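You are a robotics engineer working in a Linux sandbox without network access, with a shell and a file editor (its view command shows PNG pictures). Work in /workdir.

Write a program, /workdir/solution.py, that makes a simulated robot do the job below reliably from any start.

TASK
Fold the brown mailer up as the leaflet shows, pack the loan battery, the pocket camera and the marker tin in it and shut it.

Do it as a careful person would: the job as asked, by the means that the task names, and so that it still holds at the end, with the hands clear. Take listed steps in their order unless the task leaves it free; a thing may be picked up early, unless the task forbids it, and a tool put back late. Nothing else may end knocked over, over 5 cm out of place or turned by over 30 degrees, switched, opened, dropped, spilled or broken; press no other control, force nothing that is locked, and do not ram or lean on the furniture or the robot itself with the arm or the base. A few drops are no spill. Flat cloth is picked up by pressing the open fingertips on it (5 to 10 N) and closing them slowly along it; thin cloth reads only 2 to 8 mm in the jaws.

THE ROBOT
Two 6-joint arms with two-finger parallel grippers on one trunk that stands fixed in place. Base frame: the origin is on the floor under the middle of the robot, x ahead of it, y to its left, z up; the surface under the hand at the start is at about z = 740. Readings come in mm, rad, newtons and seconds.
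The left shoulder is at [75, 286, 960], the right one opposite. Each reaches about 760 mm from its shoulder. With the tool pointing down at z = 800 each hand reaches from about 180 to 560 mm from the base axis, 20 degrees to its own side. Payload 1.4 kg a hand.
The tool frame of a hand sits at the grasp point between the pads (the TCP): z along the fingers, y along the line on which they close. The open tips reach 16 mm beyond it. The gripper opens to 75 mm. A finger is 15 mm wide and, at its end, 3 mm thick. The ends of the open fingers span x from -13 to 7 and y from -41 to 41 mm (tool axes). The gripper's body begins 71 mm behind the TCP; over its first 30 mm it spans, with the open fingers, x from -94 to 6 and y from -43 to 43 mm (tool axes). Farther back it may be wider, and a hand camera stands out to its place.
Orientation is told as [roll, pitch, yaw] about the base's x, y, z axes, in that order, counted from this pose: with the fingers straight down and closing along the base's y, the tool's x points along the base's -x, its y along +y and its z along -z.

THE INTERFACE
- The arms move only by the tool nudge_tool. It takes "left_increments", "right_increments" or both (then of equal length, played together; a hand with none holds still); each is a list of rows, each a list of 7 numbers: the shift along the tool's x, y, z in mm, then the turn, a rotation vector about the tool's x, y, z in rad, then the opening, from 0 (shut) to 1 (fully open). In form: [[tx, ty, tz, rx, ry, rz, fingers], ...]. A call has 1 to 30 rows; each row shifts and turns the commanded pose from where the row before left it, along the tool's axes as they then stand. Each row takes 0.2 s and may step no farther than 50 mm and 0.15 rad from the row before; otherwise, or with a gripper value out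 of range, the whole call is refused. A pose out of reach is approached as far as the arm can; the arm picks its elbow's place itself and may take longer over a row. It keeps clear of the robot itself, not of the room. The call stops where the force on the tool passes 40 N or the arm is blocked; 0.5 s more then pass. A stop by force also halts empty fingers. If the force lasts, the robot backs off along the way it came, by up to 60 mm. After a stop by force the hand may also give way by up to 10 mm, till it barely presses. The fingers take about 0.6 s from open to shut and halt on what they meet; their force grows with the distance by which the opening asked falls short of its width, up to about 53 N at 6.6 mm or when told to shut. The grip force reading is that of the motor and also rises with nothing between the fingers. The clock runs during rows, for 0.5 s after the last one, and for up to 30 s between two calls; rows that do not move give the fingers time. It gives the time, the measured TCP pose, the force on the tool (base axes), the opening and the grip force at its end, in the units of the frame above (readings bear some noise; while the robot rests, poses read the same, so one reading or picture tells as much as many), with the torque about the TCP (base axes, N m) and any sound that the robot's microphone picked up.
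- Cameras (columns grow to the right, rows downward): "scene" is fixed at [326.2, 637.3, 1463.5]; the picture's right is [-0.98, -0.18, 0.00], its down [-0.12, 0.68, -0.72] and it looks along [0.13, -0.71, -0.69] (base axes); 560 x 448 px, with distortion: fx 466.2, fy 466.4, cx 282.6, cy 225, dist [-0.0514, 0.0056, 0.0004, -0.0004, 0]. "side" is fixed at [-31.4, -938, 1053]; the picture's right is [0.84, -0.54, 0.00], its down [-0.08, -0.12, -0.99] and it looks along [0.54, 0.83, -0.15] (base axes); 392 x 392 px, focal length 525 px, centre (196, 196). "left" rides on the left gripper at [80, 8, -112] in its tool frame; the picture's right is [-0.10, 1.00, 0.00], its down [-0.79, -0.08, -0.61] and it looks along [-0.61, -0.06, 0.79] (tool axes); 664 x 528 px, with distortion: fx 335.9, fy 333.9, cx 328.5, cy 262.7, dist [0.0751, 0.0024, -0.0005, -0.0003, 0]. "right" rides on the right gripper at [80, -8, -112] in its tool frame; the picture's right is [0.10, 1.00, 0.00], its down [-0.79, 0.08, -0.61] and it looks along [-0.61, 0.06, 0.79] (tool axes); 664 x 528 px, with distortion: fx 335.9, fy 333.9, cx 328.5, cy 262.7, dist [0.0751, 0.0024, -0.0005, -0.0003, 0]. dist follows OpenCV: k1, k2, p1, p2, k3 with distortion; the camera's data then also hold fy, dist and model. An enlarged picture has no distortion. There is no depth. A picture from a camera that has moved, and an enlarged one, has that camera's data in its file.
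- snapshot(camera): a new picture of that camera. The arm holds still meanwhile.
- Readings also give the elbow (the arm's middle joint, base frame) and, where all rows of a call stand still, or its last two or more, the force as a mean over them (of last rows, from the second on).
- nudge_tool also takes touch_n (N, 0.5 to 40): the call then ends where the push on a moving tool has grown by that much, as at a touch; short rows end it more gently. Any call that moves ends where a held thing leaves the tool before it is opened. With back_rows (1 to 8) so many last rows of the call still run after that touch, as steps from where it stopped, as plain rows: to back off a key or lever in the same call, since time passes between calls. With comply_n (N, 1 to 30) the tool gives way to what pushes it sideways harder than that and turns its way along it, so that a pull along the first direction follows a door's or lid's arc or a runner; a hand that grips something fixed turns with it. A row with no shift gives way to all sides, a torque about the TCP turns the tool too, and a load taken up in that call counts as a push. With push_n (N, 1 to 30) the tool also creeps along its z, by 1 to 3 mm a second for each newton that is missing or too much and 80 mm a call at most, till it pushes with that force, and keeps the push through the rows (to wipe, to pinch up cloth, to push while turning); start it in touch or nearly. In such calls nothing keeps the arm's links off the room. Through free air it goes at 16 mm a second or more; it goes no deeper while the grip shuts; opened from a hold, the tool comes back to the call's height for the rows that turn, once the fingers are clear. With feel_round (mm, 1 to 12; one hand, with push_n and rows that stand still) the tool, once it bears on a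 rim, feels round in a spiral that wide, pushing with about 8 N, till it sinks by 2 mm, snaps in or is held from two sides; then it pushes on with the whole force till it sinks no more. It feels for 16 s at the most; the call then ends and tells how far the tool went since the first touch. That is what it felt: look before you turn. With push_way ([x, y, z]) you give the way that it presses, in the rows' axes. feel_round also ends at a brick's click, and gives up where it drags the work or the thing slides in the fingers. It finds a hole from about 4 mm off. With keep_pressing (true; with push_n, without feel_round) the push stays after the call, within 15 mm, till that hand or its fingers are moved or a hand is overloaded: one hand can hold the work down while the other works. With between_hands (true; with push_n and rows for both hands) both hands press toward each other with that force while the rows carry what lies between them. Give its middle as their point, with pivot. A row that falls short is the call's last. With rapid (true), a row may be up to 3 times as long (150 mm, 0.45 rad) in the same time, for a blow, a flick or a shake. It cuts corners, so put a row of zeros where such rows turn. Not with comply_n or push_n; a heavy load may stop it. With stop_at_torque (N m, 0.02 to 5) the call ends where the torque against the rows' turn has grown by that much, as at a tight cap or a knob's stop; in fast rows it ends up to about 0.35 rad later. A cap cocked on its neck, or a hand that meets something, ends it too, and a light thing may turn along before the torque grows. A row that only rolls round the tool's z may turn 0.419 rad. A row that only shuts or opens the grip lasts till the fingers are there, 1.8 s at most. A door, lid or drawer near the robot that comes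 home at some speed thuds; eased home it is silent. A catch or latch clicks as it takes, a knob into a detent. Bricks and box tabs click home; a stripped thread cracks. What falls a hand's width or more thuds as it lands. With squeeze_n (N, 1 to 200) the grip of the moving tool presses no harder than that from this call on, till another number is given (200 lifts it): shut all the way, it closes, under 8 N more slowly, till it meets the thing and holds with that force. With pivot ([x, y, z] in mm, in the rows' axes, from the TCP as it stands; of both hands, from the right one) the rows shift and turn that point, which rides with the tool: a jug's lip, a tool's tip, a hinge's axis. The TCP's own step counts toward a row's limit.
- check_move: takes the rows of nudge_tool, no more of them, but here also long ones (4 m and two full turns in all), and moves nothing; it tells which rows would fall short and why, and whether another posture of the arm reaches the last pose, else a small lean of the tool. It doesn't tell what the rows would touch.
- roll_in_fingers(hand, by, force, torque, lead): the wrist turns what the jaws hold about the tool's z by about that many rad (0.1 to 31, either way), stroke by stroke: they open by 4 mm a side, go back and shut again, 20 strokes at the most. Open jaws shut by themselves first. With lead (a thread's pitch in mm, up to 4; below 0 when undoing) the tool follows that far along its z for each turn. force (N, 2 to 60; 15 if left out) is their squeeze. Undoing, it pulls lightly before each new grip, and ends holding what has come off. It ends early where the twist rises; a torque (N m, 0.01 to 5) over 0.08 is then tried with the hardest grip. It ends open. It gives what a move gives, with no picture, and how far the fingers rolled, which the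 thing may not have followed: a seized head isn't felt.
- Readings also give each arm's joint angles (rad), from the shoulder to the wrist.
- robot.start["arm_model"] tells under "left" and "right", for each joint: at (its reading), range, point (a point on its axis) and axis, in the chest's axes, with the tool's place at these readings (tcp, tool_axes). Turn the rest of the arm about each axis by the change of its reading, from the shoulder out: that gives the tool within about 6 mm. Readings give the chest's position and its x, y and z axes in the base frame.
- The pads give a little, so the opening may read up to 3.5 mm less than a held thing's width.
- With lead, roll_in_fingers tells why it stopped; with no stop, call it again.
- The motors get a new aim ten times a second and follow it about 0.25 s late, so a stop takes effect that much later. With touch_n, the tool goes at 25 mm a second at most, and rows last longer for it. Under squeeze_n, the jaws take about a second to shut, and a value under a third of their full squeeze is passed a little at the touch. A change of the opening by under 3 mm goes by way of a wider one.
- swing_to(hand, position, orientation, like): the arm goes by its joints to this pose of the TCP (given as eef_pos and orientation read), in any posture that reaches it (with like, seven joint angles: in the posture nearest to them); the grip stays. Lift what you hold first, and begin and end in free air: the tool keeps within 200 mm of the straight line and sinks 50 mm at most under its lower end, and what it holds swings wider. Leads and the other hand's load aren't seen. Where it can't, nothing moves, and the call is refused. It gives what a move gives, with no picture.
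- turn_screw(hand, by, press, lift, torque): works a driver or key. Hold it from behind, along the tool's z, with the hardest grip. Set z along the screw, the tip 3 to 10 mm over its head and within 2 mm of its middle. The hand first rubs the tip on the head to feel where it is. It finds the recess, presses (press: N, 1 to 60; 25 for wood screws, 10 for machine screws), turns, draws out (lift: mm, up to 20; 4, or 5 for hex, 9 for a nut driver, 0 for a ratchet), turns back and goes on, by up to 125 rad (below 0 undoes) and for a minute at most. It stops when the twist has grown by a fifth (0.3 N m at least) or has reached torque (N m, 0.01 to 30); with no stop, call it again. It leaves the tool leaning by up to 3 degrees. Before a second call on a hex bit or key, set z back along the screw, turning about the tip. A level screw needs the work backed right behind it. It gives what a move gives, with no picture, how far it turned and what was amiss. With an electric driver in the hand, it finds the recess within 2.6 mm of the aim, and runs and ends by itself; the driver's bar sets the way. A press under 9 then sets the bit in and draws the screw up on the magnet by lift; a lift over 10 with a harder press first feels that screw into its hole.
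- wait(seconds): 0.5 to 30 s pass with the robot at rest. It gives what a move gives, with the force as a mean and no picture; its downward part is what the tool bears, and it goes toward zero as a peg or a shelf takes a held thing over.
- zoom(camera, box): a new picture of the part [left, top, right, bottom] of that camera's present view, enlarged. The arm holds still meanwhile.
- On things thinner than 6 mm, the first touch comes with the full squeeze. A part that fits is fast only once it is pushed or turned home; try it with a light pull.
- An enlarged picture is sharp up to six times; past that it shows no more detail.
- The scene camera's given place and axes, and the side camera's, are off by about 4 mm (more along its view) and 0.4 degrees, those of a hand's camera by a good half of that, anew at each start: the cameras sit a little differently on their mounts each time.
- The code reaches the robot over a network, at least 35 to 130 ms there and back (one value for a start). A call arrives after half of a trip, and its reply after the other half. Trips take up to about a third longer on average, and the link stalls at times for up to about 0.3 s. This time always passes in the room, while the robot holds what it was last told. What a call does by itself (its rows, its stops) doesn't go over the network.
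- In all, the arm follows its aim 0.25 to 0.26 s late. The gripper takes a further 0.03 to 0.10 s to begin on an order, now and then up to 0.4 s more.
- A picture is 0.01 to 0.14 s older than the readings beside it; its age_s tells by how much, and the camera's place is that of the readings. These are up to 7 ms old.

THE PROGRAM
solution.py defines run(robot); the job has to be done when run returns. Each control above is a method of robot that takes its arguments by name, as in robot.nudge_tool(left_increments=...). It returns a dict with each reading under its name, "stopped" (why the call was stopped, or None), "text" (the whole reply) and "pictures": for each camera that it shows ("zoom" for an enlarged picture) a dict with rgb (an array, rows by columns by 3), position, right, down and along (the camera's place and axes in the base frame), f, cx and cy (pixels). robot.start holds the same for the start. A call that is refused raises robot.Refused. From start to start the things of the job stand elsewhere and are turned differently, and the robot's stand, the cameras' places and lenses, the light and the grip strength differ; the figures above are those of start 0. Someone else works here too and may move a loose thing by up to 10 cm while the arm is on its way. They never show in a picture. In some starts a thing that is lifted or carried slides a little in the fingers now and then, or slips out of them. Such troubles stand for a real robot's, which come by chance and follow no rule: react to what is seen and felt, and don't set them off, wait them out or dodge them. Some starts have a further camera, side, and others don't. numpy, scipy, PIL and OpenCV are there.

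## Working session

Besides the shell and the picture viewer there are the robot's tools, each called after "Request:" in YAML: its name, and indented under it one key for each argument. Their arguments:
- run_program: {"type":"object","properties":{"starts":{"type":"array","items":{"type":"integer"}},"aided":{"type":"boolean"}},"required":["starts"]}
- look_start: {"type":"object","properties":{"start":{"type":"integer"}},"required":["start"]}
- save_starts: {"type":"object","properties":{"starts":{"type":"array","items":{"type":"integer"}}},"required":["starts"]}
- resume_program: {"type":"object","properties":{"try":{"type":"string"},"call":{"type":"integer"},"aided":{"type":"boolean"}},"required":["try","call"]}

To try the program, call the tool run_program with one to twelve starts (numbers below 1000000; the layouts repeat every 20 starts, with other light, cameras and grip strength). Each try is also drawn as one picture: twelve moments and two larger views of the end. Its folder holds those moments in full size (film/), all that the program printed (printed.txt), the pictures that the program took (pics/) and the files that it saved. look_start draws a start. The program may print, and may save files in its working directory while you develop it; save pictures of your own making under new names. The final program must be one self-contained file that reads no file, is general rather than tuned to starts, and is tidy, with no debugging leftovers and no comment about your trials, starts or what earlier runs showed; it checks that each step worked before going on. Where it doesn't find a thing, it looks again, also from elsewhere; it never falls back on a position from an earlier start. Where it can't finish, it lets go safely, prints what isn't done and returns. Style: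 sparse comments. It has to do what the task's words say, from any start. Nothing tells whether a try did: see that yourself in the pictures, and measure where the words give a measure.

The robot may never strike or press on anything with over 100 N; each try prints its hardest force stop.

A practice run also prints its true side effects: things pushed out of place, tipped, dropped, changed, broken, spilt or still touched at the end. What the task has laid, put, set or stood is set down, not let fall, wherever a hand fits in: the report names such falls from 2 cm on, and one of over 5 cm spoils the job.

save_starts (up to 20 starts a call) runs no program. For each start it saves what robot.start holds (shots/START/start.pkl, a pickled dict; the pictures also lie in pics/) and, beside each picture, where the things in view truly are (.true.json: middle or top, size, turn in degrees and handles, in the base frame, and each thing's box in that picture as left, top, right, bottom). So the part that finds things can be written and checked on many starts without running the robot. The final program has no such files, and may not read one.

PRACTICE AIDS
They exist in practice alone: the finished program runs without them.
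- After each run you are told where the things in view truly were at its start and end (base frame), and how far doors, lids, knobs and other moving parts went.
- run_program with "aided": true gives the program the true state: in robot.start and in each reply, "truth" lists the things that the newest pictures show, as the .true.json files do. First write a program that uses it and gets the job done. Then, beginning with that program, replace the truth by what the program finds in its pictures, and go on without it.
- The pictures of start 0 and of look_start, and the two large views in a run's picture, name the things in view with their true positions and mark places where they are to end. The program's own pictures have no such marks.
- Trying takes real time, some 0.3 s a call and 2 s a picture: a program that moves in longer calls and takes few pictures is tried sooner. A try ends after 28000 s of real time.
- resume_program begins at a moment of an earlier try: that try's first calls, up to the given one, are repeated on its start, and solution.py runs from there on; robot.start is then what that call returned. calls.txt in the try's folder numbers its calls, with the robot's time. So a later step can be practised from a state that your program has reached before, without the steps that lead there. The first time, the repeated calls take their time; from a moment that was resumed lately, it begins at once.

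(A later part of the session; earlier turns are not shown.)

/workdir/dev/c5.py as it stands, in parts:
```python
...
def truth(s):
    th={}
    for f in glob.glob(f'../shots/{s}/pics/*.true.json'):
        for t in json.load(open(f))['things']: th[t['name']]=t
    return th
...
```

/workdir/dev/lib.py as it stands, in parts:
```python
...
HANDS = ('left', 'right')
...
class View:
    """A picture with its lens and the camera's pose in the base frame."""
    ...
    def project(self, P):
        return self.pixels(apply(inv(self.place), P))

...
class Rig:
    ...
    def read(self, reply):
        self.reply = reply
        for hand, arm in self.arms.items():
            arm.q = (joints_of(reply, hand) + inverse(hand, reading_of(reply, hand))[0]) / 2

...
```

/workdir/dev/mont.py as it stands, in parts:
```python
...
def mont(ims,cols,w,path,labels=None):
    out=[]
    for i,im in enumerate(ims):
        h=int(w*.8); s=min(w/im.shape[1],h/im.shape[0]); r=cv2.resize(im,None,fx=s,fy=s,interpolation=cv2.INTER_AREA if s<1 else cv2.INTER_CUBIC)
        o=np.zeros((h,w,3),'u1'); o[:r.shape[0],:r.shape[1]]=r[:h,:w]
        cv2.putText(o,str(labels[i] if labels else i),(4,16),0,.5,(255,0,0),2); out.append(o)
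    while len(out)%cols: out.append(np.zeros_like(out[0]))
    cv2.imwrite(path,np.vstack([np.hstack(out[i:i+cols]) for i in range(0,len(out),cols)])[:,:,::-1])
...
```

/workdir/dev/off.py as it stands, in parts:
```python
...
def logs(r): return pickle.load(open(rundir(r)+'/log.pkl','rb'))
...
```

```bash
cd /workdir/dev; cat devtools.py geo.py dry.py off.py mont.py c5.py
```

```text
import pickle, time, os, copy
np.set_printoptions(precision=1,suppress=True,linewidth=200)
STRICT=False
class Spy:
    """dev wrapper: counts calls, logs pictures and replies"""
    def __init__(s,robot,n=0):
        s.r=robot; s.start=robot.start; s.Refused=robot.Refused; s.n=n; s.log=[]; s.tag=''; s.truth={}; s.calls=[]; s.note(robot.start)
    def note(s,r):
        for t in r.get('truth') or []: s.truth[t['name']]=dict(t,n=s.n)
    def __getattr__(s,k):
        def f(**a):
            r=getattr(s.r,k)(**a); s.n+=1; s.note(r)
            s.calls.append((s.n,k,a,{x:y for x,y in r.items() if x not in('pictures',)}))
            for c,p in r.get('pictures',{}).items():
                s.log.append(dict(cam=a.get('camera',c),pic=p,tag=f'{s.n} {s.tag}',truth=r.get('truth'),n=s.n,hands={h:(s.rig[h].pose,s.rig.width(h)) for h in HANDS},mount={h:s.rig[h].mount for h in HANDS}))
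            if any(w in r.get('text','').lower() for w in('click','thud','heard','sound')): print('   TEXT',s.n,[l for l in r['text'].split('\n') if any(w in l.lower() for w in('click','thud','heard','sound'))])
            ex=[x for x in r if 'sound' in x or 'hear' in x or 'microphone' in x]
            if r.get('stopped') and STRICT: s.save(); raise SystemExit('STOP at %d %s'%(s.n,r['stopped']))
            if ex: print('   SOUND',s.n,[(x,r[x]) for x in ex])
            return r
        return f
    def save(s):
        pickle.dump(s.log,open('log.pkl','wb')); pickle.dump(s.calls,open('calls.pkl','wb'))
def angles(spy,age=0):
    return {k[13:]:round(t['now']) for k,t in spy.truth.items() if 'now' in t and k.startswith('brown') and t['n']>=spy.n-age and abs(t['now'])>.5}
def freeze(o):
    if type(o).__name__ in ('Arm','View','Mailer','Item'): return ('@',type(o).__name__,freeze(o.__dict__))
    if type(o).__name__ in ('Rig','Spy'): return ('@@',)
    if isinstance(o,dict): return {k:freeze(v) for k,v in o.items() if k!='pictures'}
    if isinstance(o,(list,tuple)): return type(o)(freeze(v) for v in o)
    return o
def thaw(o,rig):
    if isinstance(o,tuple) and len(o) and isinstance(o[0],str) and o[0]=='@':
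        c=globals()[o[1]]; x=c.__new__(c); x.__dict__.update(thaw(o[2],rig)); return x
    if isinstance(o,tuple) and len(o) and isinstance(o[0],str) and o[0]=='@@': return rig
    if isinstance(o,dict): return {k:thaw(v,rig) for k,v in o.items()}
    if isinstance(o,(list,tuple)): return type(o)(thaw(v,rig) for v in o)
    return o
def checkpoint(rig,name,**more):
    pickle.dump((rig.robot.n,freeze(rig.__dict__),freeze(more)),open(f'ck_{name}.pkl','wb')); print('CK',name,rig.robot.n,'t',rig.reply['time'])
def restore(robot,path):
    import glob
    if ':' in path: r,nm=path.split(':'); path=sorted(glob.glob(f'/workdir/runs/{r}*'))[0]+f'/ck_{nm}.pkl'
    n,d,more=pickle.load(open(path,'rb')); rig=Rig.__new__(Rig); rig.__dict__.update(thaw(d,rig)); rig.robot=Spy(robot,n); rig.robot.rig=rig
    return rig,thaw(more,rig)
def fresh(robot):
    spy=Spy(robot); rig=Rig(spy); spy.rig=rig; return rig
def zoom_at(rig,cam,P,half):
    c=rig.cams[cam]; u,v=c.project(np.asarray(P,float)); r=half/((P-c.place[:3,3])@c.place[:3,2])*c.focal[0]; H,W=c.size
    u=np.clip(u,r*1.25,W-r*1.25); v=np.clip(v,r,H-r)
    return rig.look(cam,[u-r*1.25,v-r,u+r*1.25,v+r])
def tip_pose(R,p,at=TIP): return pose(R,np.asarray(p,float)-R@np.asarray(at,float))
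def setup_cams(rig):
    rig.cams={}
    for c in ('scene','side'):
        if c in rig.robot.start['pictures']:
            v=View(rig.robot.start['pictures'][c]); v.size=v.rgb.shape[:2]; v.rgb=None; rig.cams[c]=v
def peek(rig,cam,tag='',P=None,half=110):
    rig.robot.tag=tag; v=rig.look(cam) if P is None else zoom_at(rig,cam,P,half); print('  ',rig.robot.n,tag,angles(rig.robot)); return v
def advance(rig,run,upto=10**6):
    """bring a restored rig to a later call of a run"""
    import glob
    for n,k,a,r in pickle.load(open(sorted(glob.glob(f'/workdir/runs/{run}*'))[0]+'/calls.pkl','rb')):
        if n<=rig.robot.n or n>upto: continue
        rig.robot.n=n; rig.robot.note(r)
        if k=='nudge_tool':
            rig.read(r)
            for h in HANDS:
                for row in a.get(h+'_increments',[]):
                    rig[h].command=rig[h].command@nudged(np.array(row[:6])); rig[h].grip=row[6]
                if r['stopped']: rig[h].command=reading_of(r,h)
                rig[h].aim=rig[h].q
    print('advanced to',rig.robot.n)
TN={'base':'','front':'front wall','back':'back wall','lid':'lid','tuck':'tuck flap'}
for _m,_s in(('+','right'),('-','left')):
    for _a,_b in (('front ear','front ear'),('back ear','back ear'),('outer','outer wall'),('top','wall top'),('inner','inner wall'),('wing','lid wing')): TN[_a+_m]=_s+' '+_b
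def tangles(spy,age=10**6):
    return {k:spy.truth['brown mailer '+n]['now'] for k,n in TN.items() if n and 'brown mailer '+n in spy.truth and spy.truth['brown mailer '+n]['n']>=spy.n-age}
def tplace(spy,name='brown mailer'):
    t=spy.truth[name]; return planar(*t['centre'][:2],np.radians(t['yaw']))
def titem(b,name):
    if DRY: return {'battery':planar(515,233,1.64),'camera':planar(270,-287,2.98),'tin':planar(271,-206,0)}[name]
    T=b.off@tplace(b.rig.robot,{'battery':'loan battery','camera':'pocket camera','tin':'marker tin'}[name])
    return T@planar(0,0,np.pi/2*(name=='camera'),0)
DRY=False
def show(b,tag,cam='scene',half=230):
    if DRY: return
    rig=b.rig; spy=rig.robot; spy.tag=str(tag)
    if cam=='scene' and half<400: zoom_at(rig,'scene',apply(b.place,[0,30,40]),half)
    else: rig.look(cam)
    t=spy.truth['brown mailer']; d=difference(inv(b.place)@b.off@tplace(spy))
    print(f" {spy.n} {tag}: ",' '.join(f'{k}={v:.0f}' for k,v in tangles(spy,0).items() if abs(v)>.6),f"| {d[0]:.0f},{d[1]:.0f},{np.degrees(d[5]):.0f} tilt {t['tilt']}" if t['n']==spy.n else '')
def tsee(b):
    if not DRY: b.place=b.off@tplace(b.rig.robot); b.angles.update(tangles(b.rig.robot))
def save(b,name):
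    if not DRY: checkpoint(b.rig,name,**{k:v for k,v in b.__dict__.items() if k!='rig'})
def resume(robot,ck):
    rig,m=restore(robot,ck); b=Bench(rig,m.get('B')); b.__dict__.update(m); return b
def flatsee(b,hands=HANDS):
    if DRY: return
    rig=b.rig; found=[]
    for h in hands:
        vw=rig.look(h); s=fit_blank(vw,b.place,40)
        if s is not None: N=vw.place@s[0]; found.append([N[0,3],N[1,3],yaw_of(N)])
    print('flatsee',[np.array(f)*[1,1,57.3] for f in found],'expected',b.place[:2,3],np.degrees(yaw_of(b.place)).round(1))
    if found: b.place=planar(*np.mean(found,0)); b.off=b.place@inv(tplace(rig.robot))
def need(b,**lims):
    if DRY: return
    a=tangles(b.rig.robot)
    for k,(lo,hi) in lims.items():
        k=k.replace('_',' ').replace('P','+').replace('M','-')
        if not lo<=a[k]<=hi: raise SystemExit(f'NEED {k}={a[k]}')
def zoomh(b,hand,P,half):
    if DRY: return
    rig=b.rig; v=rig.look(hand); X=apply(b.place,P); u,w=v.project(X); r=half/((X-v.place[:3,3])@v.place[:3,2])*v.focal[0]
    u=np.clip(u,1.25*r,663-1.25*r); w=np.clip(w,r,527-r); return rig.look(hand,[u-1.25*r,w-r,u+1.25*r,w+r])
def eye(b,s,spot,attitude,distance,aim=(-.36,0,1)):
    R=b.tip(s,(0,0,0),attitude)[:3,:3]
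    return pose(R,apply(b.place,spot)-distance*R@unit(aim)-R@b.rig[HAND[s]].mount[:3,3])
from scipy.spatial import ConvexHull, cKDTree
def _hull(P,step):
    P=np.array(P,float); h=ConvexHull(P); out=[P[h.vertices]]
    for s in h.simplices:
        a,b,c=P[s]; n=int(max(np.linalg.norm(a-b),np.linalg.norm(a-c),np.linalg.norm(b-c))/step*1.5)+1
        out.append([a+(b-a)*i/n+(c-a)*j/n for i in range(n+1) for j in range(n+1-i)])
    S=np.vstack(out); _,i=np.unique(np.round(S/step),axis=0,return_index=True)
    return P,h.simplices,np.vstack([P[h.vertices],S[i]])
def _box(x,y,z): return [(a,b,c) for a in x for b in y for c in z]
def _cyl(a,b,r):
    a,b=np.array(a,float),np.array(b,float); R=tool_axes(b-a,[.3,.5,.8]); t=np.arange(10)*np.pi/5
    ring=np.c_[np.cos(t),np.sin(t),0*t]@R.T*r; return np.vstack([a+ring,b+ring])
_S=[(15.6,-6,2.4),(12,-10,3.8),(-10,-32,7.7),(-40,-62,20),(-58,-90,30),(-68,-90,30)]
FING=[_hull(_box((a[1],6),(0,a[2]),(a[0],))+_box((b[1],6),(0,b[2]),(b[0],)),st) for a,b,st in zip(_S,_S[1:],(2,4,6,8,10))]
TOOLP={'body':_hull(_box((-94,6),(-43,43),(-71,-86)),10),'body2':_hull(_box((-85,-10),(-30,30),(-86,-105)),12),'motor':_hull(_cyl((-44,0,-86),(-44,0,-200),30),12),
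 'stick':_hull(_box((-20,80),(-8,8),(-115,-126)),10),'cam':_hull(_box((68,106),(-24,24),(-102,-138)),10)}
LINKS={(3,'j5'):_hull(_cyl((30,0,-74),(92,0,-74),32),14),(3,'j4'):_hull(_cyl((0,-40,0),(0,40,0),34),14),(3,'l4'):_hull(_box((0,50),(-28,28),(-70,10)),14),
 (2,'fore'):_hull(_cyl((0,0,55),(245,0,60),38),18),(1,'upper'):_hull(_cyl((0,0,0),(0,0,280),45),22)}
def bodies(hand,T,grip):
    q,m=inverse(hand,T); F=chain(hand,q); out=[]
    for s in (1,-1):
        M=T@pose(np.diag([1.,s,1]),[0,s*37.5*grip,0])
        out+=[('finger' if i>1 else 'tip',M,h) for i,h in enumerate(FING)]
    out+=[(k,T,h) for k,h in TOOLP.items()]+[(k,F[i],h) for (i,k),h in LINKS.items()]
    return out,m
def cloud(hand,T,grip):
    b,m=bodies(hand,T,grip)
    return np.vstack([apply(M,h[2]) for _,M,h in b]),np.concatenate([[k]*len(h[2]) for k,_,h in b]),m
def panel_dist(P,outline):
    a=outline; d=np.roll(outline,-1,0)-a
    t=np.clip(((P[:,None,:2]-a)*d).sum(2)/(d*d).sum(1),0,1); e=np.linalg.norm(P[:,None,:2]-a-t[...,None]*d,axis=2).min(1)
    return np.hypot(np.where(inside(outline,P),0,e),P[:,2]-CARD/2)-CARD/2
def clear(hands,B=None,ang={},edge=None,lim=12):
    """hands: {hand:(T,grip)} -> text of near things"""
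    C={h:cloud(h,*x) for h,x in hands.items()}; out={}
    for h,(P,k,m) in C.items():
        out[h[0]+':reach']=(m*100,'')
        nt=k!='tip'; i=P[nt,2].argmin(); out[h[0]+':table']=(P[nt,2][i]-TABLE,k[nt][i])
        nu=k!='upper'; d=np.linalg.norm(np.maximum(np.abs(P[nu]-[0,0,830])-[165,430,30],0),axis=1); out[h[0]+':shelf']=(d.min(),k[nu][d.argmin()])
        if edge is not None:
            d=((edge+440+(P[:,2]-TABLE)*.45)-P[:,0])*.9; out[h[0]+':leaflet']=(d.min(),k[d.argmin()])
        if B is not None:
            near=P[:,2]<TABLE+260; Q=apply(inv(B),P[near])
            for n,F in panel_frames(ang).items():
                L=apply(inv(F),Q); ok=abs(L[:,2])<lim+2
                if ok.any(): d=panel_dist(L[ok],PANELS[n][3]); out[h[0]+':'+n]=(d.min(),k[near][ok][d.argmin()])
    if len(C)==2:
        (P,k,_),(Q,l,_)=C.values(); d,j=cKDTree(P).query(Q,distance_upper_bound=60); i=d.argmin()
        if d[i]<60: out['arms']=(d[i]-3,k[j[i]]+'/'+l[i])
    return {n:x for n,x in out.items() if x[0]<lim}
def ctext(c): return ' '.join(f'{n}={d:.0f}({k})' for n,(d,k) in c.items())
def draw(hands,B=None,ang={},eye=(-1,.6,.9),at=None,size=420,span=520,label=''):
    R=tool_axes(-np.array(eye,float),np.cross(-np.array(eye,float),UP)); at=B[:3,3]+[0,0,70] if at is None else at; faces=[]
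    def add(P,col):
        n=np.cross(P[1]-P[0],P[2]-P[0]); n/=np.linalg.norm(n)+1e-9; Q=(P-at)@R
        faces.append((Q,np.array(col)*(.55+.45*abs(n@unit([.3,.5,.8])))))
    for h,(T,g) in hands.items():
        for k,M,(P,S,_) in bodies(h,T,g)[0]:
            P=apply(M,P)
            for s in S: add(P[s],(120,120,200) if h=='left' else (200,110,110))
    polys=[]
    if B is not None:
        for n,F in panel_frames(ang).items():
            o=PANELS[n][3]; P=apply(B@F,np.c_[o,0*o[:,0]+.8]); add(P[[0,len(P)//3,2*len(P)//3]+[]],(215,175,120)); faces[-1]=((P-at)@R,faces[-1][1]); polys.append(len(faces)-1)
    im=np.full((size,size,3),(90,140,135),'u1'); zb=np.full((size,size),1e9); yy,xx=np.mgrid[:size,:size]
    for i,(Q,col) in enumerate(faces):
        uv=Q[:,:2]*size/span+size/2; lo=np.clip(uv.min(0).astype(int),0,size); hi=np.clip(uv.max(0).astype(int)+2,0,size)
        if (hi<=lo).any(): continue
        m=np.zeros((hi[1]-lo[1],hi[0]-lo[0]),'u1'); pts=np.int32(uv-lo); cv2.fillPoly(m,[pts],1)
        if i in polys: cv2.polylines(m,[pts],True,2)
        c=np.linalg.lstsq(np.c_[uv,np.ones(len(uv))],Q[:,2],rcond=None)[0]; sl=np.s_[lo[1]:hi[1],lo[0]:hi[0]]
        z=np.clip(c[0]*xx[sl]+c[1]*yy[sl]+c[2],Q[:,2].min(),Q[:,2].max())-(m==2); ok=(m>0)&(z<zb[sl]); zb[sl][ok]=z[ok]; im[sl][ok]=col; im[sl][ok&(m==2)]=(60,40,20)
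    cv2.putText(im,label,(4,14),0,.45,(255,255,0),1); return im
def sheet(ims,cols,path='/workdir/pics/m.png'):
    ims=list(ims)
    while len(ims)%cols: ims.append(np.zeros_like(ims[0]))
    cv2.imwrite(path,np.vstack([np.hstack(ims[i:i+cols]) for i in range(0,len(ims),cols)])[:,:,::-1])
"""python3 dry.py xN.py [lim] [draw calls...]: runs an experiment without the robot and lists tight clearances"""
import sys; exec(open("/workdir/dev/off.py").read())
DRY=True
class DryRobot:
    start={}; Refused=Exception
    def wait(s,**k): return {}
LOG=[]
def play(self,paths,**o):
    n=max(map(len,paths.values())); b=BENCH[0]; worst={}; line=sys._getframe(1)
    names=[]
    while line: names.append(line.f_code.co_name); line=line.f_back
    for i in range(n):
        for h,p in paths.items(): self[h].row(*p[min(i,len(p)-1)]); self[h].q=self[h].aim
        if i%2==0 or i==n-1:
            hands={h:(self[h].target,self[h].grip) for h in HANDS}
            for k,(d,w) in clear(hands,b.place,b.angles,getattr(b,'edge',None),LIM).items():
                if w=='tip' or (k[0] not in [h[0] for h in paths] and k!='arms'): continue
                if d<worst.get(k,(99,))[0]: worst[k]=(d,f'{w}@{i}')
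    LOG.append((hands,b.place,dict(b.angles)))
    if worst: print(len(LOG)-1,'<'.join(x for x in names[:4] if x not in('move','go','run','<module>')),n,ctext(worst))
    self.rows=getattr(self,'rows',0)+n+3
    return True
Rig.play=play; BENCH=[None]; _r=resume
def resume(robot,ck): BENCH[0]=_r(robot,ck); BENCH[0].rig.robot.save=lambda:0; BENCH[0].rig.robot.wait=lambda **k:BENCH[0].rig.reply; return BENCH[0]
if __name__=='__main__':
    LIM=float(sys.argv[2]) if len(sys.argv)>2 else 8
    exec(open(sys.argv[1]).read()); run(DryRobot()); print(len(LOG),'calls',BENCH[0].rig.rows*.2,'s')
    if len(sys.argv)>3: sheet([draw(*LOG[i],label=str(i),size=360,span=560) for i in eval(sys.argv[3])],4)
import sys; sys.path.insert(0,'/workdir/dev')
exec(open('/workdir/dev/lib.py').read()); exec(open('/workdir/dev/devtools.py').read())
import glob
from mont import mont
class Fake:
    start={}; Refused=Exception
def rundir(r): return sorted(glob.glob(f'/workdir/runs/{r}*'))[0]
def load(r,name): return restore(Fake(),f'{rundir(r)}/ck_{name}.pkl')
def logs(r): return pickle.load(open(rundir(r)+'/log.pkl','rb'))
def calls(r): return pickle.load(open(rundir(r)+'/calls.pkl','rb'))
exec(open('/workdir/dev/geo.py').read())
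import sys,pickle,cv2,numpy as np
def mont(ims,cols,w,path,labels=None):
    out=[]
    for i,im in enumerate(ims):
        h=int(w*.8); s=min(w/im.shape[1],h/im.shape[0]); r=cv2.resize(im,None,fx=s,fy=s,interpolation=cv2.INTER_AREA if s<1 else cv2.INTER_CUBIC)
        o=np.zeros((h,w,3),'u1'); o[:r.shape[0],:r.shape[1]]=r[:h,:w]
        cv2.putText(o,str(labels[i] if labels else i),(4,16),0,.5,(255,0,0),2); out.append(o)
    while len(out)%cols: out.append(np.zeros_like(out[0]))
    cv2.imwrite(path,np.vstack([np.hstack(out[i:i+cols]) for i in range(0,len(out),cols)])[:,:,::-1])
if __name__=='__main__':
    import glob
    d=glob.glob(f'/workdir/runs/{sys.argv[1]}*')[0]
    L=pickle.load(open(d+'/log.pkl','rb')); idx=eval(sys.argv[2]) if len(sys.argv)>2 else range(len(L))
    idx=[i for i in idx if i<len(L)]
    cols=int(sys.argv[3]) if len(sys.argv)>3 else 4
    mont([L[i]['pic']['rgb'] for i in idx],cols,(int(sys.argv[4]) if len(sys.argv)>4 else 1400)//cols,'/workdir/pics/m.png',[f"{i} {L[i]['tag']}" for i in idx]); print(len(L))
from c1 import *
import json,glob
def truth(s):
    th={}
    for f in glob.glob(f'../shots/{s}/pics/*.true.json'):
        for t in json.load(open(f))['things']: th[t['name']]=t
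    return th
if __name__=='__main__':
 ims=[]
 for s in range(20):
    st=pickle.load(open(f'../shots/{s}/start.pkl','rb')); m=truth(s)['brown mailer']; M=planar(*m['centre'][:2],np.radians(m['yaw']))
    line=str(s)
    for c in ('scene','left'):
        p=st['pictures'][c]; g=np.stack(np.meshgrid(np.arange(-80,80,5.),np.arange(-80,200,5.),[1.6]),-1).reshape(-1,3)
        uv=proj(K_of(p),apply(inv(campose(p))@M,g)).astype('f4'); col=cv2.remap(p['rgb'],uv[None,:,0],uv[None,:,1],1)[0].astype(float)+1
        col=col[col[:,0]>np.percentile(col[:,0],60)]; b=np.median(col,0)
        I=p['rgb'].reshape(-1,3)+1.; t=np.median(I[(I[:,0]<I[:,1]*.85)&(I[:,1]>50)],0)
        line+=f'  {c} {b.astype(int)} {np.log(b[[0,2]]/b[1])} teal {t.astype(int)} {np.log(t[[0,2]]/t[1])}'
    if s%2: print(line)
    p=st['pictures']['scene']; x,y=np.meshgrid(np.arange(950,100,-2.5),np.arange(550,-550,-2.5),indexing='ij')
    uv=proj(K_of(p),apply(inv(campose(p)),np.stack([x,y,0*x+740],-1))).astype('f4'); im=cv2.remap(p['rgb'],uv[...,0],uv[...,1],1)
    for v in (200,400,600,800): im[int((950-v)/2.5),::3]=255
    for v in (-400,-200,0,200,400): im[::3,int((550-v)/2.5)]=255
    cv2.putText(im,str(s),(4,20),0,.7,(255,0,0),2); ims.append(im)
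 cv2.imwrite('../pics/m.png',cv2.resize(np.vstack([np.hstack(ims[i:i+5]) for i in range(0,20,5)])[:,:,::-1],None,fx=.85,fy=.85,interpolation=cv2.INTER_AREA))
```

```bash
cd /workdir/dev; python3 c5.py >/dev/null; python3 - <<'E'
import sys; sys.path.insert(0,'/workdir/dev')
from c5 import truth
t=truth(7)
for k,v in t.items():
    if not k.startswith('brown mailer '): print(k,{a:b for a,b in v.items() if a not in('name','box')})
E
```

```text
brown mailer {'centre': [395.0, -2.0, 741.0], 'size': [191.0, 102.0, 2.0], 'yaw': -111.0, 'tilt': 0, 'foot_top_z': [740.0, 742.0]}
loan battery {'centre': [515.0, 233.0, 753.0], 'size': [70.0, 40.0, 26.0], 'yaw': 94.0, 'tilt': 0, 'foot_top_z': [740.0, 766.0]}
pocket camera {'centre': [550.0, -244.0, 754.0], 'size': [36.0, 54.0, 28.0], 'yaw': 24.0, 'tilt': 0, 'foot_top_z': [740.0, 768.0]}
marker tin {'centre': [474.0, -214.0, 752.0], 'size': [46.0, 46.0, 24.0], 'yaw': -76.0, 'tilt': 0, 'foot_top_z': [740.0, 764.0]}
marker block {'centre': [359.0, -695.0, 752.0], 'size': [40.0, 40.0, 24.0], 'yaw': -6.0, 'tilt': 0, 'foot_top_z': [740.0, 764.0]}
```

View /workdir/pics/m.png

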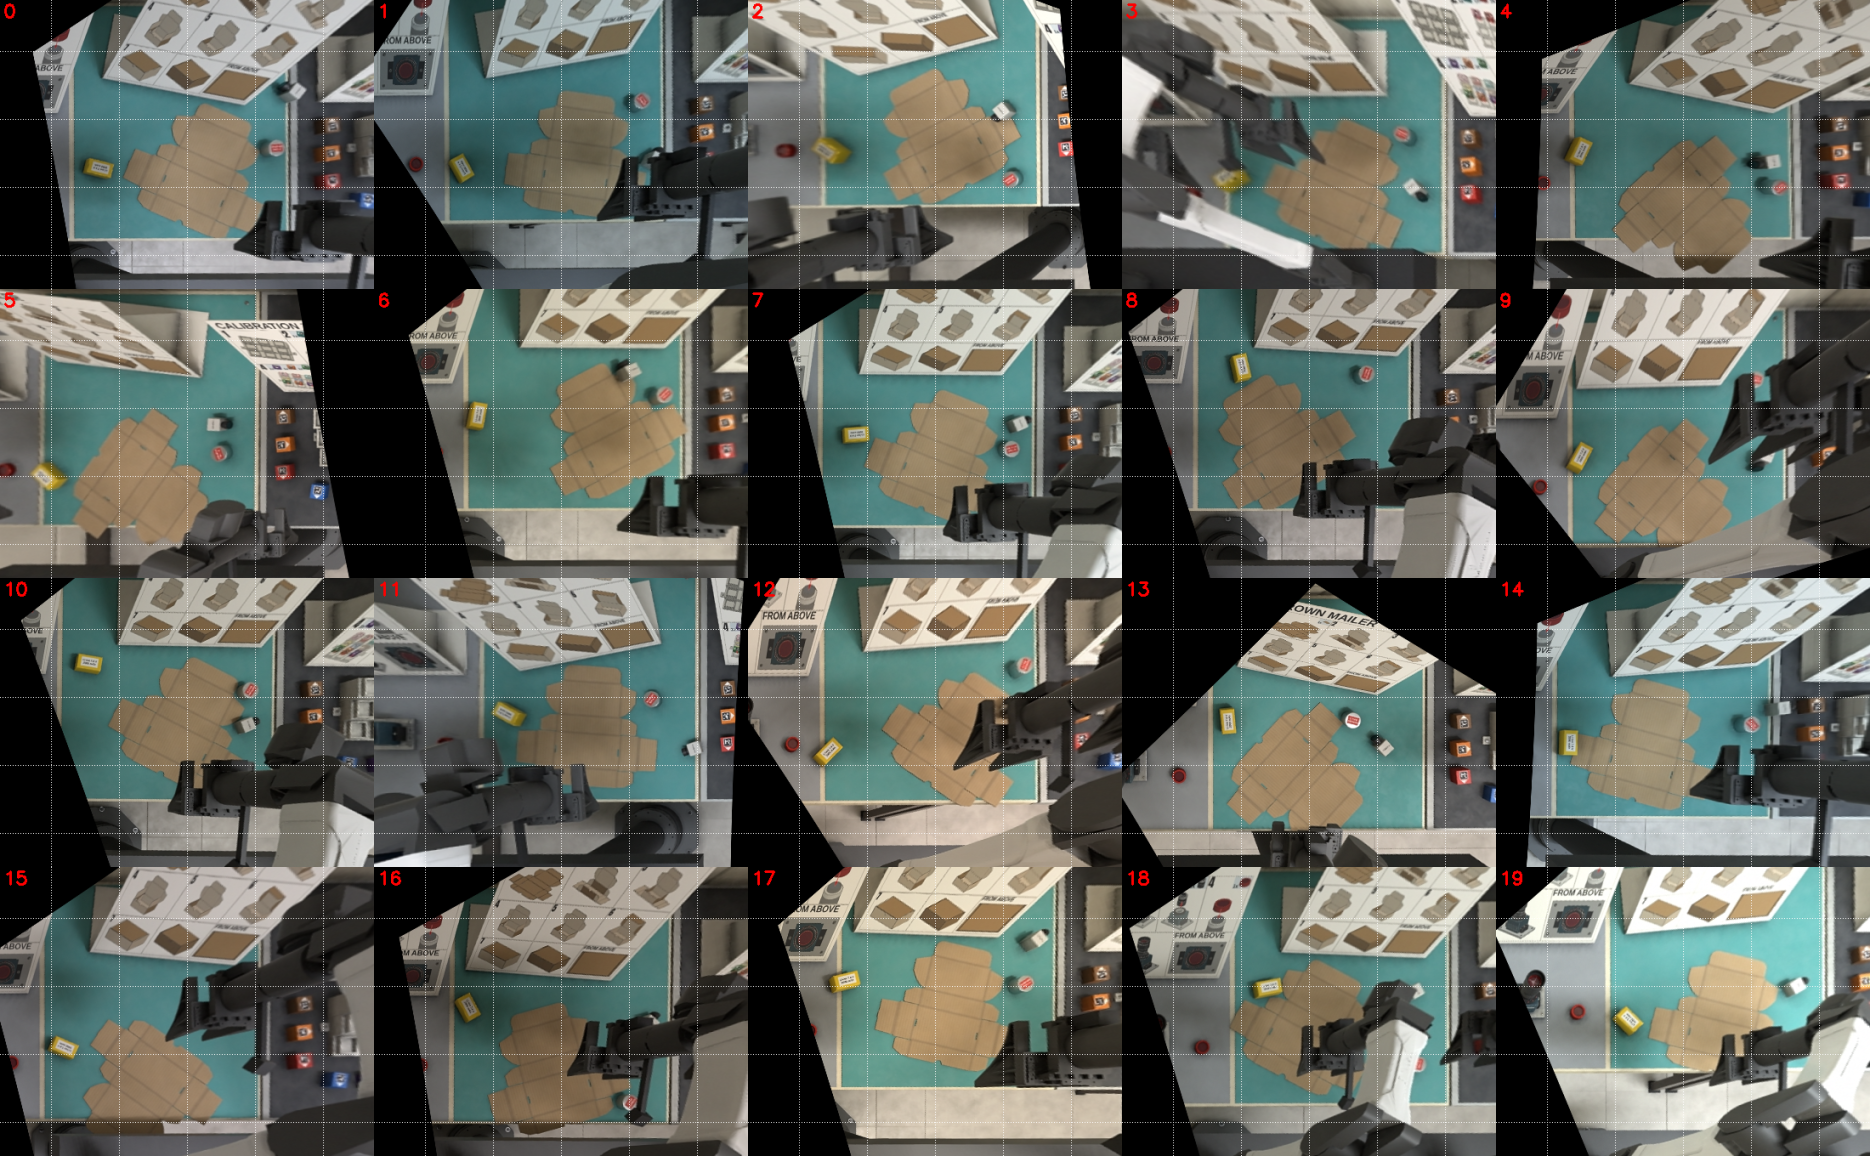

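```bash
cd /workdir/runs; ls 042*; for r in 024 028 032 042 045 046 047 049; do f=$(ls -d $r*)/solution.py; echo "### $r"; [ -f $f ] && awk '/^def run\(/{p=1} p' $f; done 2>&1 | cut -c1-330; cat 042*/printed.txt | cut -c1-220
```

```text
calls.pkl
calls.txt
ck_left.pkl
ck_square.pkl
film
film.png
log.pkl
pics
printed.txt
solution.py
### 024
def run(robot):
    b=resume(robot,'023:A'); rig=b.rig; spy=rig.robot
    try:
        drag(b,planar(385,0,-np.pi/2),b.edge)
        for s in (1,-1): b.rest(s)
        flatsee(b); save(b,'A')
        b.hold(1,(10,22),(85,50,-90))
        for k in range(4):
            catch_flap(b,-1); show(b,'catch')
            if DRY or tangles(spy)['top-']>12: break
        else: return
        b.angles['top-']=22; b.rest(1); tsee(b); save(b,'caught')
        prop_up(b,-1); save(b,'propped')
        b.hold(-1,(-10,-80)); show(b,'held front')
        by_wing(b,1,'front',range(10,46,5)); show(b,'front 45')
        by_wing(b,1,'front',range(40,9,-5),0); show(b,'front down')
        b.hold(-1,(-10,30),clear=60); show(b,'held base'); b.angles['front']=18
        by_wing(b,1,'back',range(15,41,5),.8); show(b,'back 40')
        by_wing(b,1,'back',range(45,81,5)); show(b,'back 80'); save(b,'back80')
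    finally: spy.save()
### 028
def run(robot):
    b=resume(robot,'024:caught'); rig=b.rig; spy=rig.robot
    try:
        rig['right'].error[14]-=2.5; rig['left'].error[14]-=.6
        b.hold(1,(10,22),(85,50,-90))
        prop_up(b,-1); save(b,'propped')
        b.hold(-1,(-10,-80)); show(b,'held front'); tsee(b); b.angles={'top-':22}
        by_lid(b,1,'front',range(18,51,4)); show(b,'front 50'); spy.wait(seconds=3)
        by_lid(b,1,'front',range(45,14,-5),0); show(b,'front down')
        if not DRY and spy.truth['brown mailer']['tilt']<8: return
        b.hold(-1,(-10,30),clear=60); show(b,'held base'); tsee(b); b.angles={'top-':22,'front':18}; save(b,'held')
        by_lid(b,1,'back',range(35,71,5)); show(b,'back 70'); b.angles['back']=70; save(b,'back75')
        b.go(-1,FREE,b.tip(-1,(20,10,35),(50,36,0)),b.tip(-1,(110,-35,50),(50,36,0))); b.hold(-1,(122,-30),(80,46,-90),clear=50); show(b,'held flap'); tsee(b); b.angles={'top-':22,'front':18}
        by_lid(b,1,'back',range(75,156,5),.6); show(b,'back 155'); spy.wait(seconds=10)
        by_lid(b,1,'back',range(145,60,-10),0); show(b,'back rel'); b.angles['back']=90
        b.go(1,shifted(rig['right'].target,b.push(1,110,0,30))); b.rest(1); show(b,'rest'); save(b,'backdone')
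    finally: spy.save()
### 032
def run(robot):
    b=resume(robot,'031:ears'); rig=b.rig; spy=rig.robot
    try:
        b.hold(1,(135,0),(55,42,-45),clear=45)
        b.go(-1,FREE,shifted(rig['left'].target,b.push(-1,40,0,50)))
        fold_ear(b,-1,'front'); fold_ear(b,-1,'back'); b.rest(-1)
        b.go(1,FREE,b.tip(1,(150,-15,70),(55,42,-45)),b.tip(1,(130,-15,75),(60,35,5))); b.hold(1,(42,-3),(60,35,5),clear=70); show(b,'held'); tsee(b); save(b,'ears')
        raise_side(b,-1); show(b,'released'); b.angles.update({'outer-':45,'top-':22}); tsee(b); save(b,'raised')
        roll_side(b,-1,((35,15,55),(50,25,48),(65,32,42),(80,40,35),(90,50,30),(90,70,25)))
        b.go(-1,.25,shifted(rig['left'].target,60*UP)); b.rest(-1); show(b,'done'); save(b,'left')
    finally: spy.save()
### 042
def run(robot):
    b=resume(robot,'040:square'); rig=b.rig; spy=rig.robot
    try:
        tsee(b); arm=rig['right']; arm.command,arm.aim,arm.lead,arm.push=reading_of(rig.reply,'right'),arm.q,np.zeros(6),FREE
        b.go(1,b.tip(1,(42,-6,CARD+1),(60,35,5),(4,0,15.6)),-14*UP); show(b,'held'); tsee(b); save(b,'square')
        roll_side(b,-1,((35,15,55),(50,25,48),(65,32,42),(80,40,35),(90,50,25),(90,60,10)))
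        b.go(-1,.25); show(b,'open','left'); b.go(-1,shifted(rig['left'].target,60*UP)); b.rest(-1); show(b,'done','left'); save(b,'left')
    finally: spy.save()
### 045
def run(robot):
    b=resume(robot,'042:square'); rig=b.rig; spy=rig.robot; advance(rig,'043',206); advance(rig,'044',208)
    try:
        s=-1; hand='left'
        shut=b.tip(s,(93.5,-2,20),astride(0))
        for sq,f in ((8,0),(8,-10),(8,-16),(8,-22)):
            rig.play({hand:[(shut,0.,f*UP)]*6},squeeze_n=sq); show(b,'sq %d %d w %.1f %s'%(sq,f,rig.width(hand),b.reached(s)),hand)
        b.go(-1,FREE)
        b.go(-1,.25); show(b,'open','left'); b.go(-1,shifted(rig['left'].target,60*UP)); b.rest(-1); show(b,'done'); save(b,'left')
    finally: spy.save()
### 046
def run(robot):
    b=resume(robot,'042:square'); rig=b.rig; spy=rig.robot; advance(rig,'043',206); advance(rig,'044',208); advance(rig,'045',216)
    try:
        tsee(b); rig['left'].push=-22*UP
        flat=b.tip(-1,(94,-4,16),astride(0))
        rig.play({'left':rig.line('left',(flat,FREE))+[(flat,0.,FREE)]*3},squeeze_n=25)
        b.go(1,FREE,shifted(rig['right'].target,b.push(1,25,-8,50)),shifted(rig['right'].target,b.push(1,90,-12,80)),step=15)
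        first=rolling(b,1,16,0,66,force=0)[0]
        b.bring(1,shifted(first,b.push(1,50,0,0)),0.,20,80)
        tilted=about(apply(b.place,[-96.5,0,0]),-b.place[:3,1]*np.radians(13))@flat
        b.go(-1,tilted,turn=.04); show(b,'tilted')
        b.go(1,first,step=12); show(b,'under')
        b.go(-1,flat,-8*UP,turn=.04); show(b,'flat'); tsee(b); save(b,'under')
        roll_side(b,1,((25,0,62),(37,0,56),(50,0,50),(65,2,43),(80,5,36),(90,15,30),(90,30,25),(90,45,18),(90,60,10)))
        b.go(1,.25); show(b,'open','right'); b.go(1,shifted(rig['right'].target,60*UP)); b.rest(1); show(b,'done'); save(b,'right')
    finally: spy.save()
### 047
def run(robot):
    b=resume(robot,'046:under'); rig=b.rig; spy=rig.robot
    try:
        b.go(-1,-16*UP)
        roll_side(b,1,((25,0,62),(37,0,56),(50,0,50),(65,2,43),(80,5,36),(90,15,30),(90,30,25),(90,45,18),(90,60,10)))
        b.go(1,.25); show(b,'open','right'); b.go(1,shifted(rig['right'].target,60*UP)); b.rest(1); show(b,'done'); save(b,'right')
    finally: spy.save()
### 049
def run(robot):
    b=resume(robot,'047:right'); rig=b.rig; spy=rig.robot
    try:
        tsee(b); b.angles.update({'wing+':82,'top+':90,'outer+':90,'inner+':90})
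        rig['left'].lost=True; unclamp(b,-1); b.rest(-1); show(b,'free',half=400)
        pack(b,-1,'battery',-51); pack(b,1,'tin',20); show(b,'packed'); tsee(b); save(b,'packed')
        clamp(b,1); fold_tuck(b,-1); fold_wing(b,-1); unclamp(b,1); b.rest(1); b.rest(-1); show(b,'flaps'); tsee(b); save(b,'flaps')
        shut_lid(b,-1); b.rest(1); spy.wait(seconds=20); show(b,'end')
    finally: spy.save()
 196 held:  front=85 back=87 lid=4 front ear+=87 back ear+=80 outer+=1 top+=1 wing+=19 top-=19 wing-=1 | 0,0,0 tilt 0
CK square 196 t 421.0
 199 over:  front=84 back=86 front ear+=87 back ear+=80 outer+=1 front ear-=90 back ear-=90 outer-=90 top-=46 inner-=11 wing-=1 | 0,0,0 tilt 0
 202 astride:  front=84 back=86 front ear+=87 back ear+=80 outer+=1 front ear-=87 back ear-=87 outer-=74 top-=90 inner-=12 wing-=1 | 0,0,0 tilt 0
 204 down:  front=84 back=86 front ear+=87 back ear+=80 outer+=1 front ear-=94 back ear-=89 outer-=86 top-=90 inner-=11 wing-=1 | 0,0,0 tilt 0
 206 shut 0.0 [90.7 12.8 55.3]:  front=85 back=85 front ear+=87 back ear+=80 outer+=1 front ear-=92 back ear-=92 outer-=91 top-=94 inner-=2 wing-=1 | 0,0,0 tilt 0
 208 down 0.0 [92.6 12.1 52.5]:  front=85 back=85 front ear+=87 back ear+=80 outer+=1 front ear-=92 back ear-=93 outer-=91 top-=94 inner-=2 wing-=1 | 0,0,0 tilt 0
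 210 down 0.0 [94.1  8.8 48.6]:  front=85 back=85 front ear+=87 back ear+=80 outer+=1 front ear-=92 back ear-=93 outer-=91 top-=94 inner-=2 wing-=1 | 0,0,0 tilt 0
 213 open:  front=85 back=85 front ear+=87 back ear+=80 outer+=1 front ear-=89 back ear-=89 outer-=85 top-=96 inner-=2 wing-=1 | 0,0,0 tilt 0
 216 done:  front=85 back=85 lid=4 front ear+=87 back ear+=80 outer+=1 top+=1 wing+=19 front ear-=84 back ear-=84 | 0,0,0 tilt 0
CK left 216 t 445.6
```

```bash
cd /workdir/dev; cat > q.py <<'E'
exec(open('/workdir/dev/off.py').read())
L=logs('007'); ims=[]
for l in L:
    if l['cam'] in HANDS:
        for t in l['truth'] or []:
            if t['name'] in('loan battery','pocket camera','marker tin') and 'box' in t:
                v=View(l['pic']); c=v.project(np.array(t['centre'])); 
                if 70<c[0]<590 and 70<c[1]<450: ims.append(l['pic']['rgb'][int(c[1])-70:int(c[1])+70,max(0,int(c[0])-87):int(c[0])+87])
print(len(ims)); mont(ims[:18],6,300,'/workdir/pics/m.png')
E
python3 q.py
```

```text
0Traceback (most recent call last):
  File "/workdir/dev/q.py", line 9, in <module>
    print(len(ims)); mont(ims[:18],6,300,'/workdir/pics/m.png')
                     ~~~~^^^^^^^^^^^^^^^^^^^^^^^^^^^^^^^^^^^^^^
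  File "/workdir/dev/mont.py", line 9, in mont
    cv2.imwrite(path,np.vstack([np.hstack(out[i:i+cols]) for i in range(0,len(out),cols)])[:,:,::-1])
                     ~~~~~~~~~^^^^^^^^^^^^^^^^^^^^^^^^^^^^^^^^^^^^^^^^^^^^^^^^^^^^^^^^^^^^
    return _nx.concatenate(arrs, 0, dtype=dtype, casting=casting)
           ~~~~~~~~~~~~~~~^^^^^^^^^^^^^^^^^^^^^^^^^^^^^^^^^^^^^^^
ValueError: need at least one array to concatenate
```

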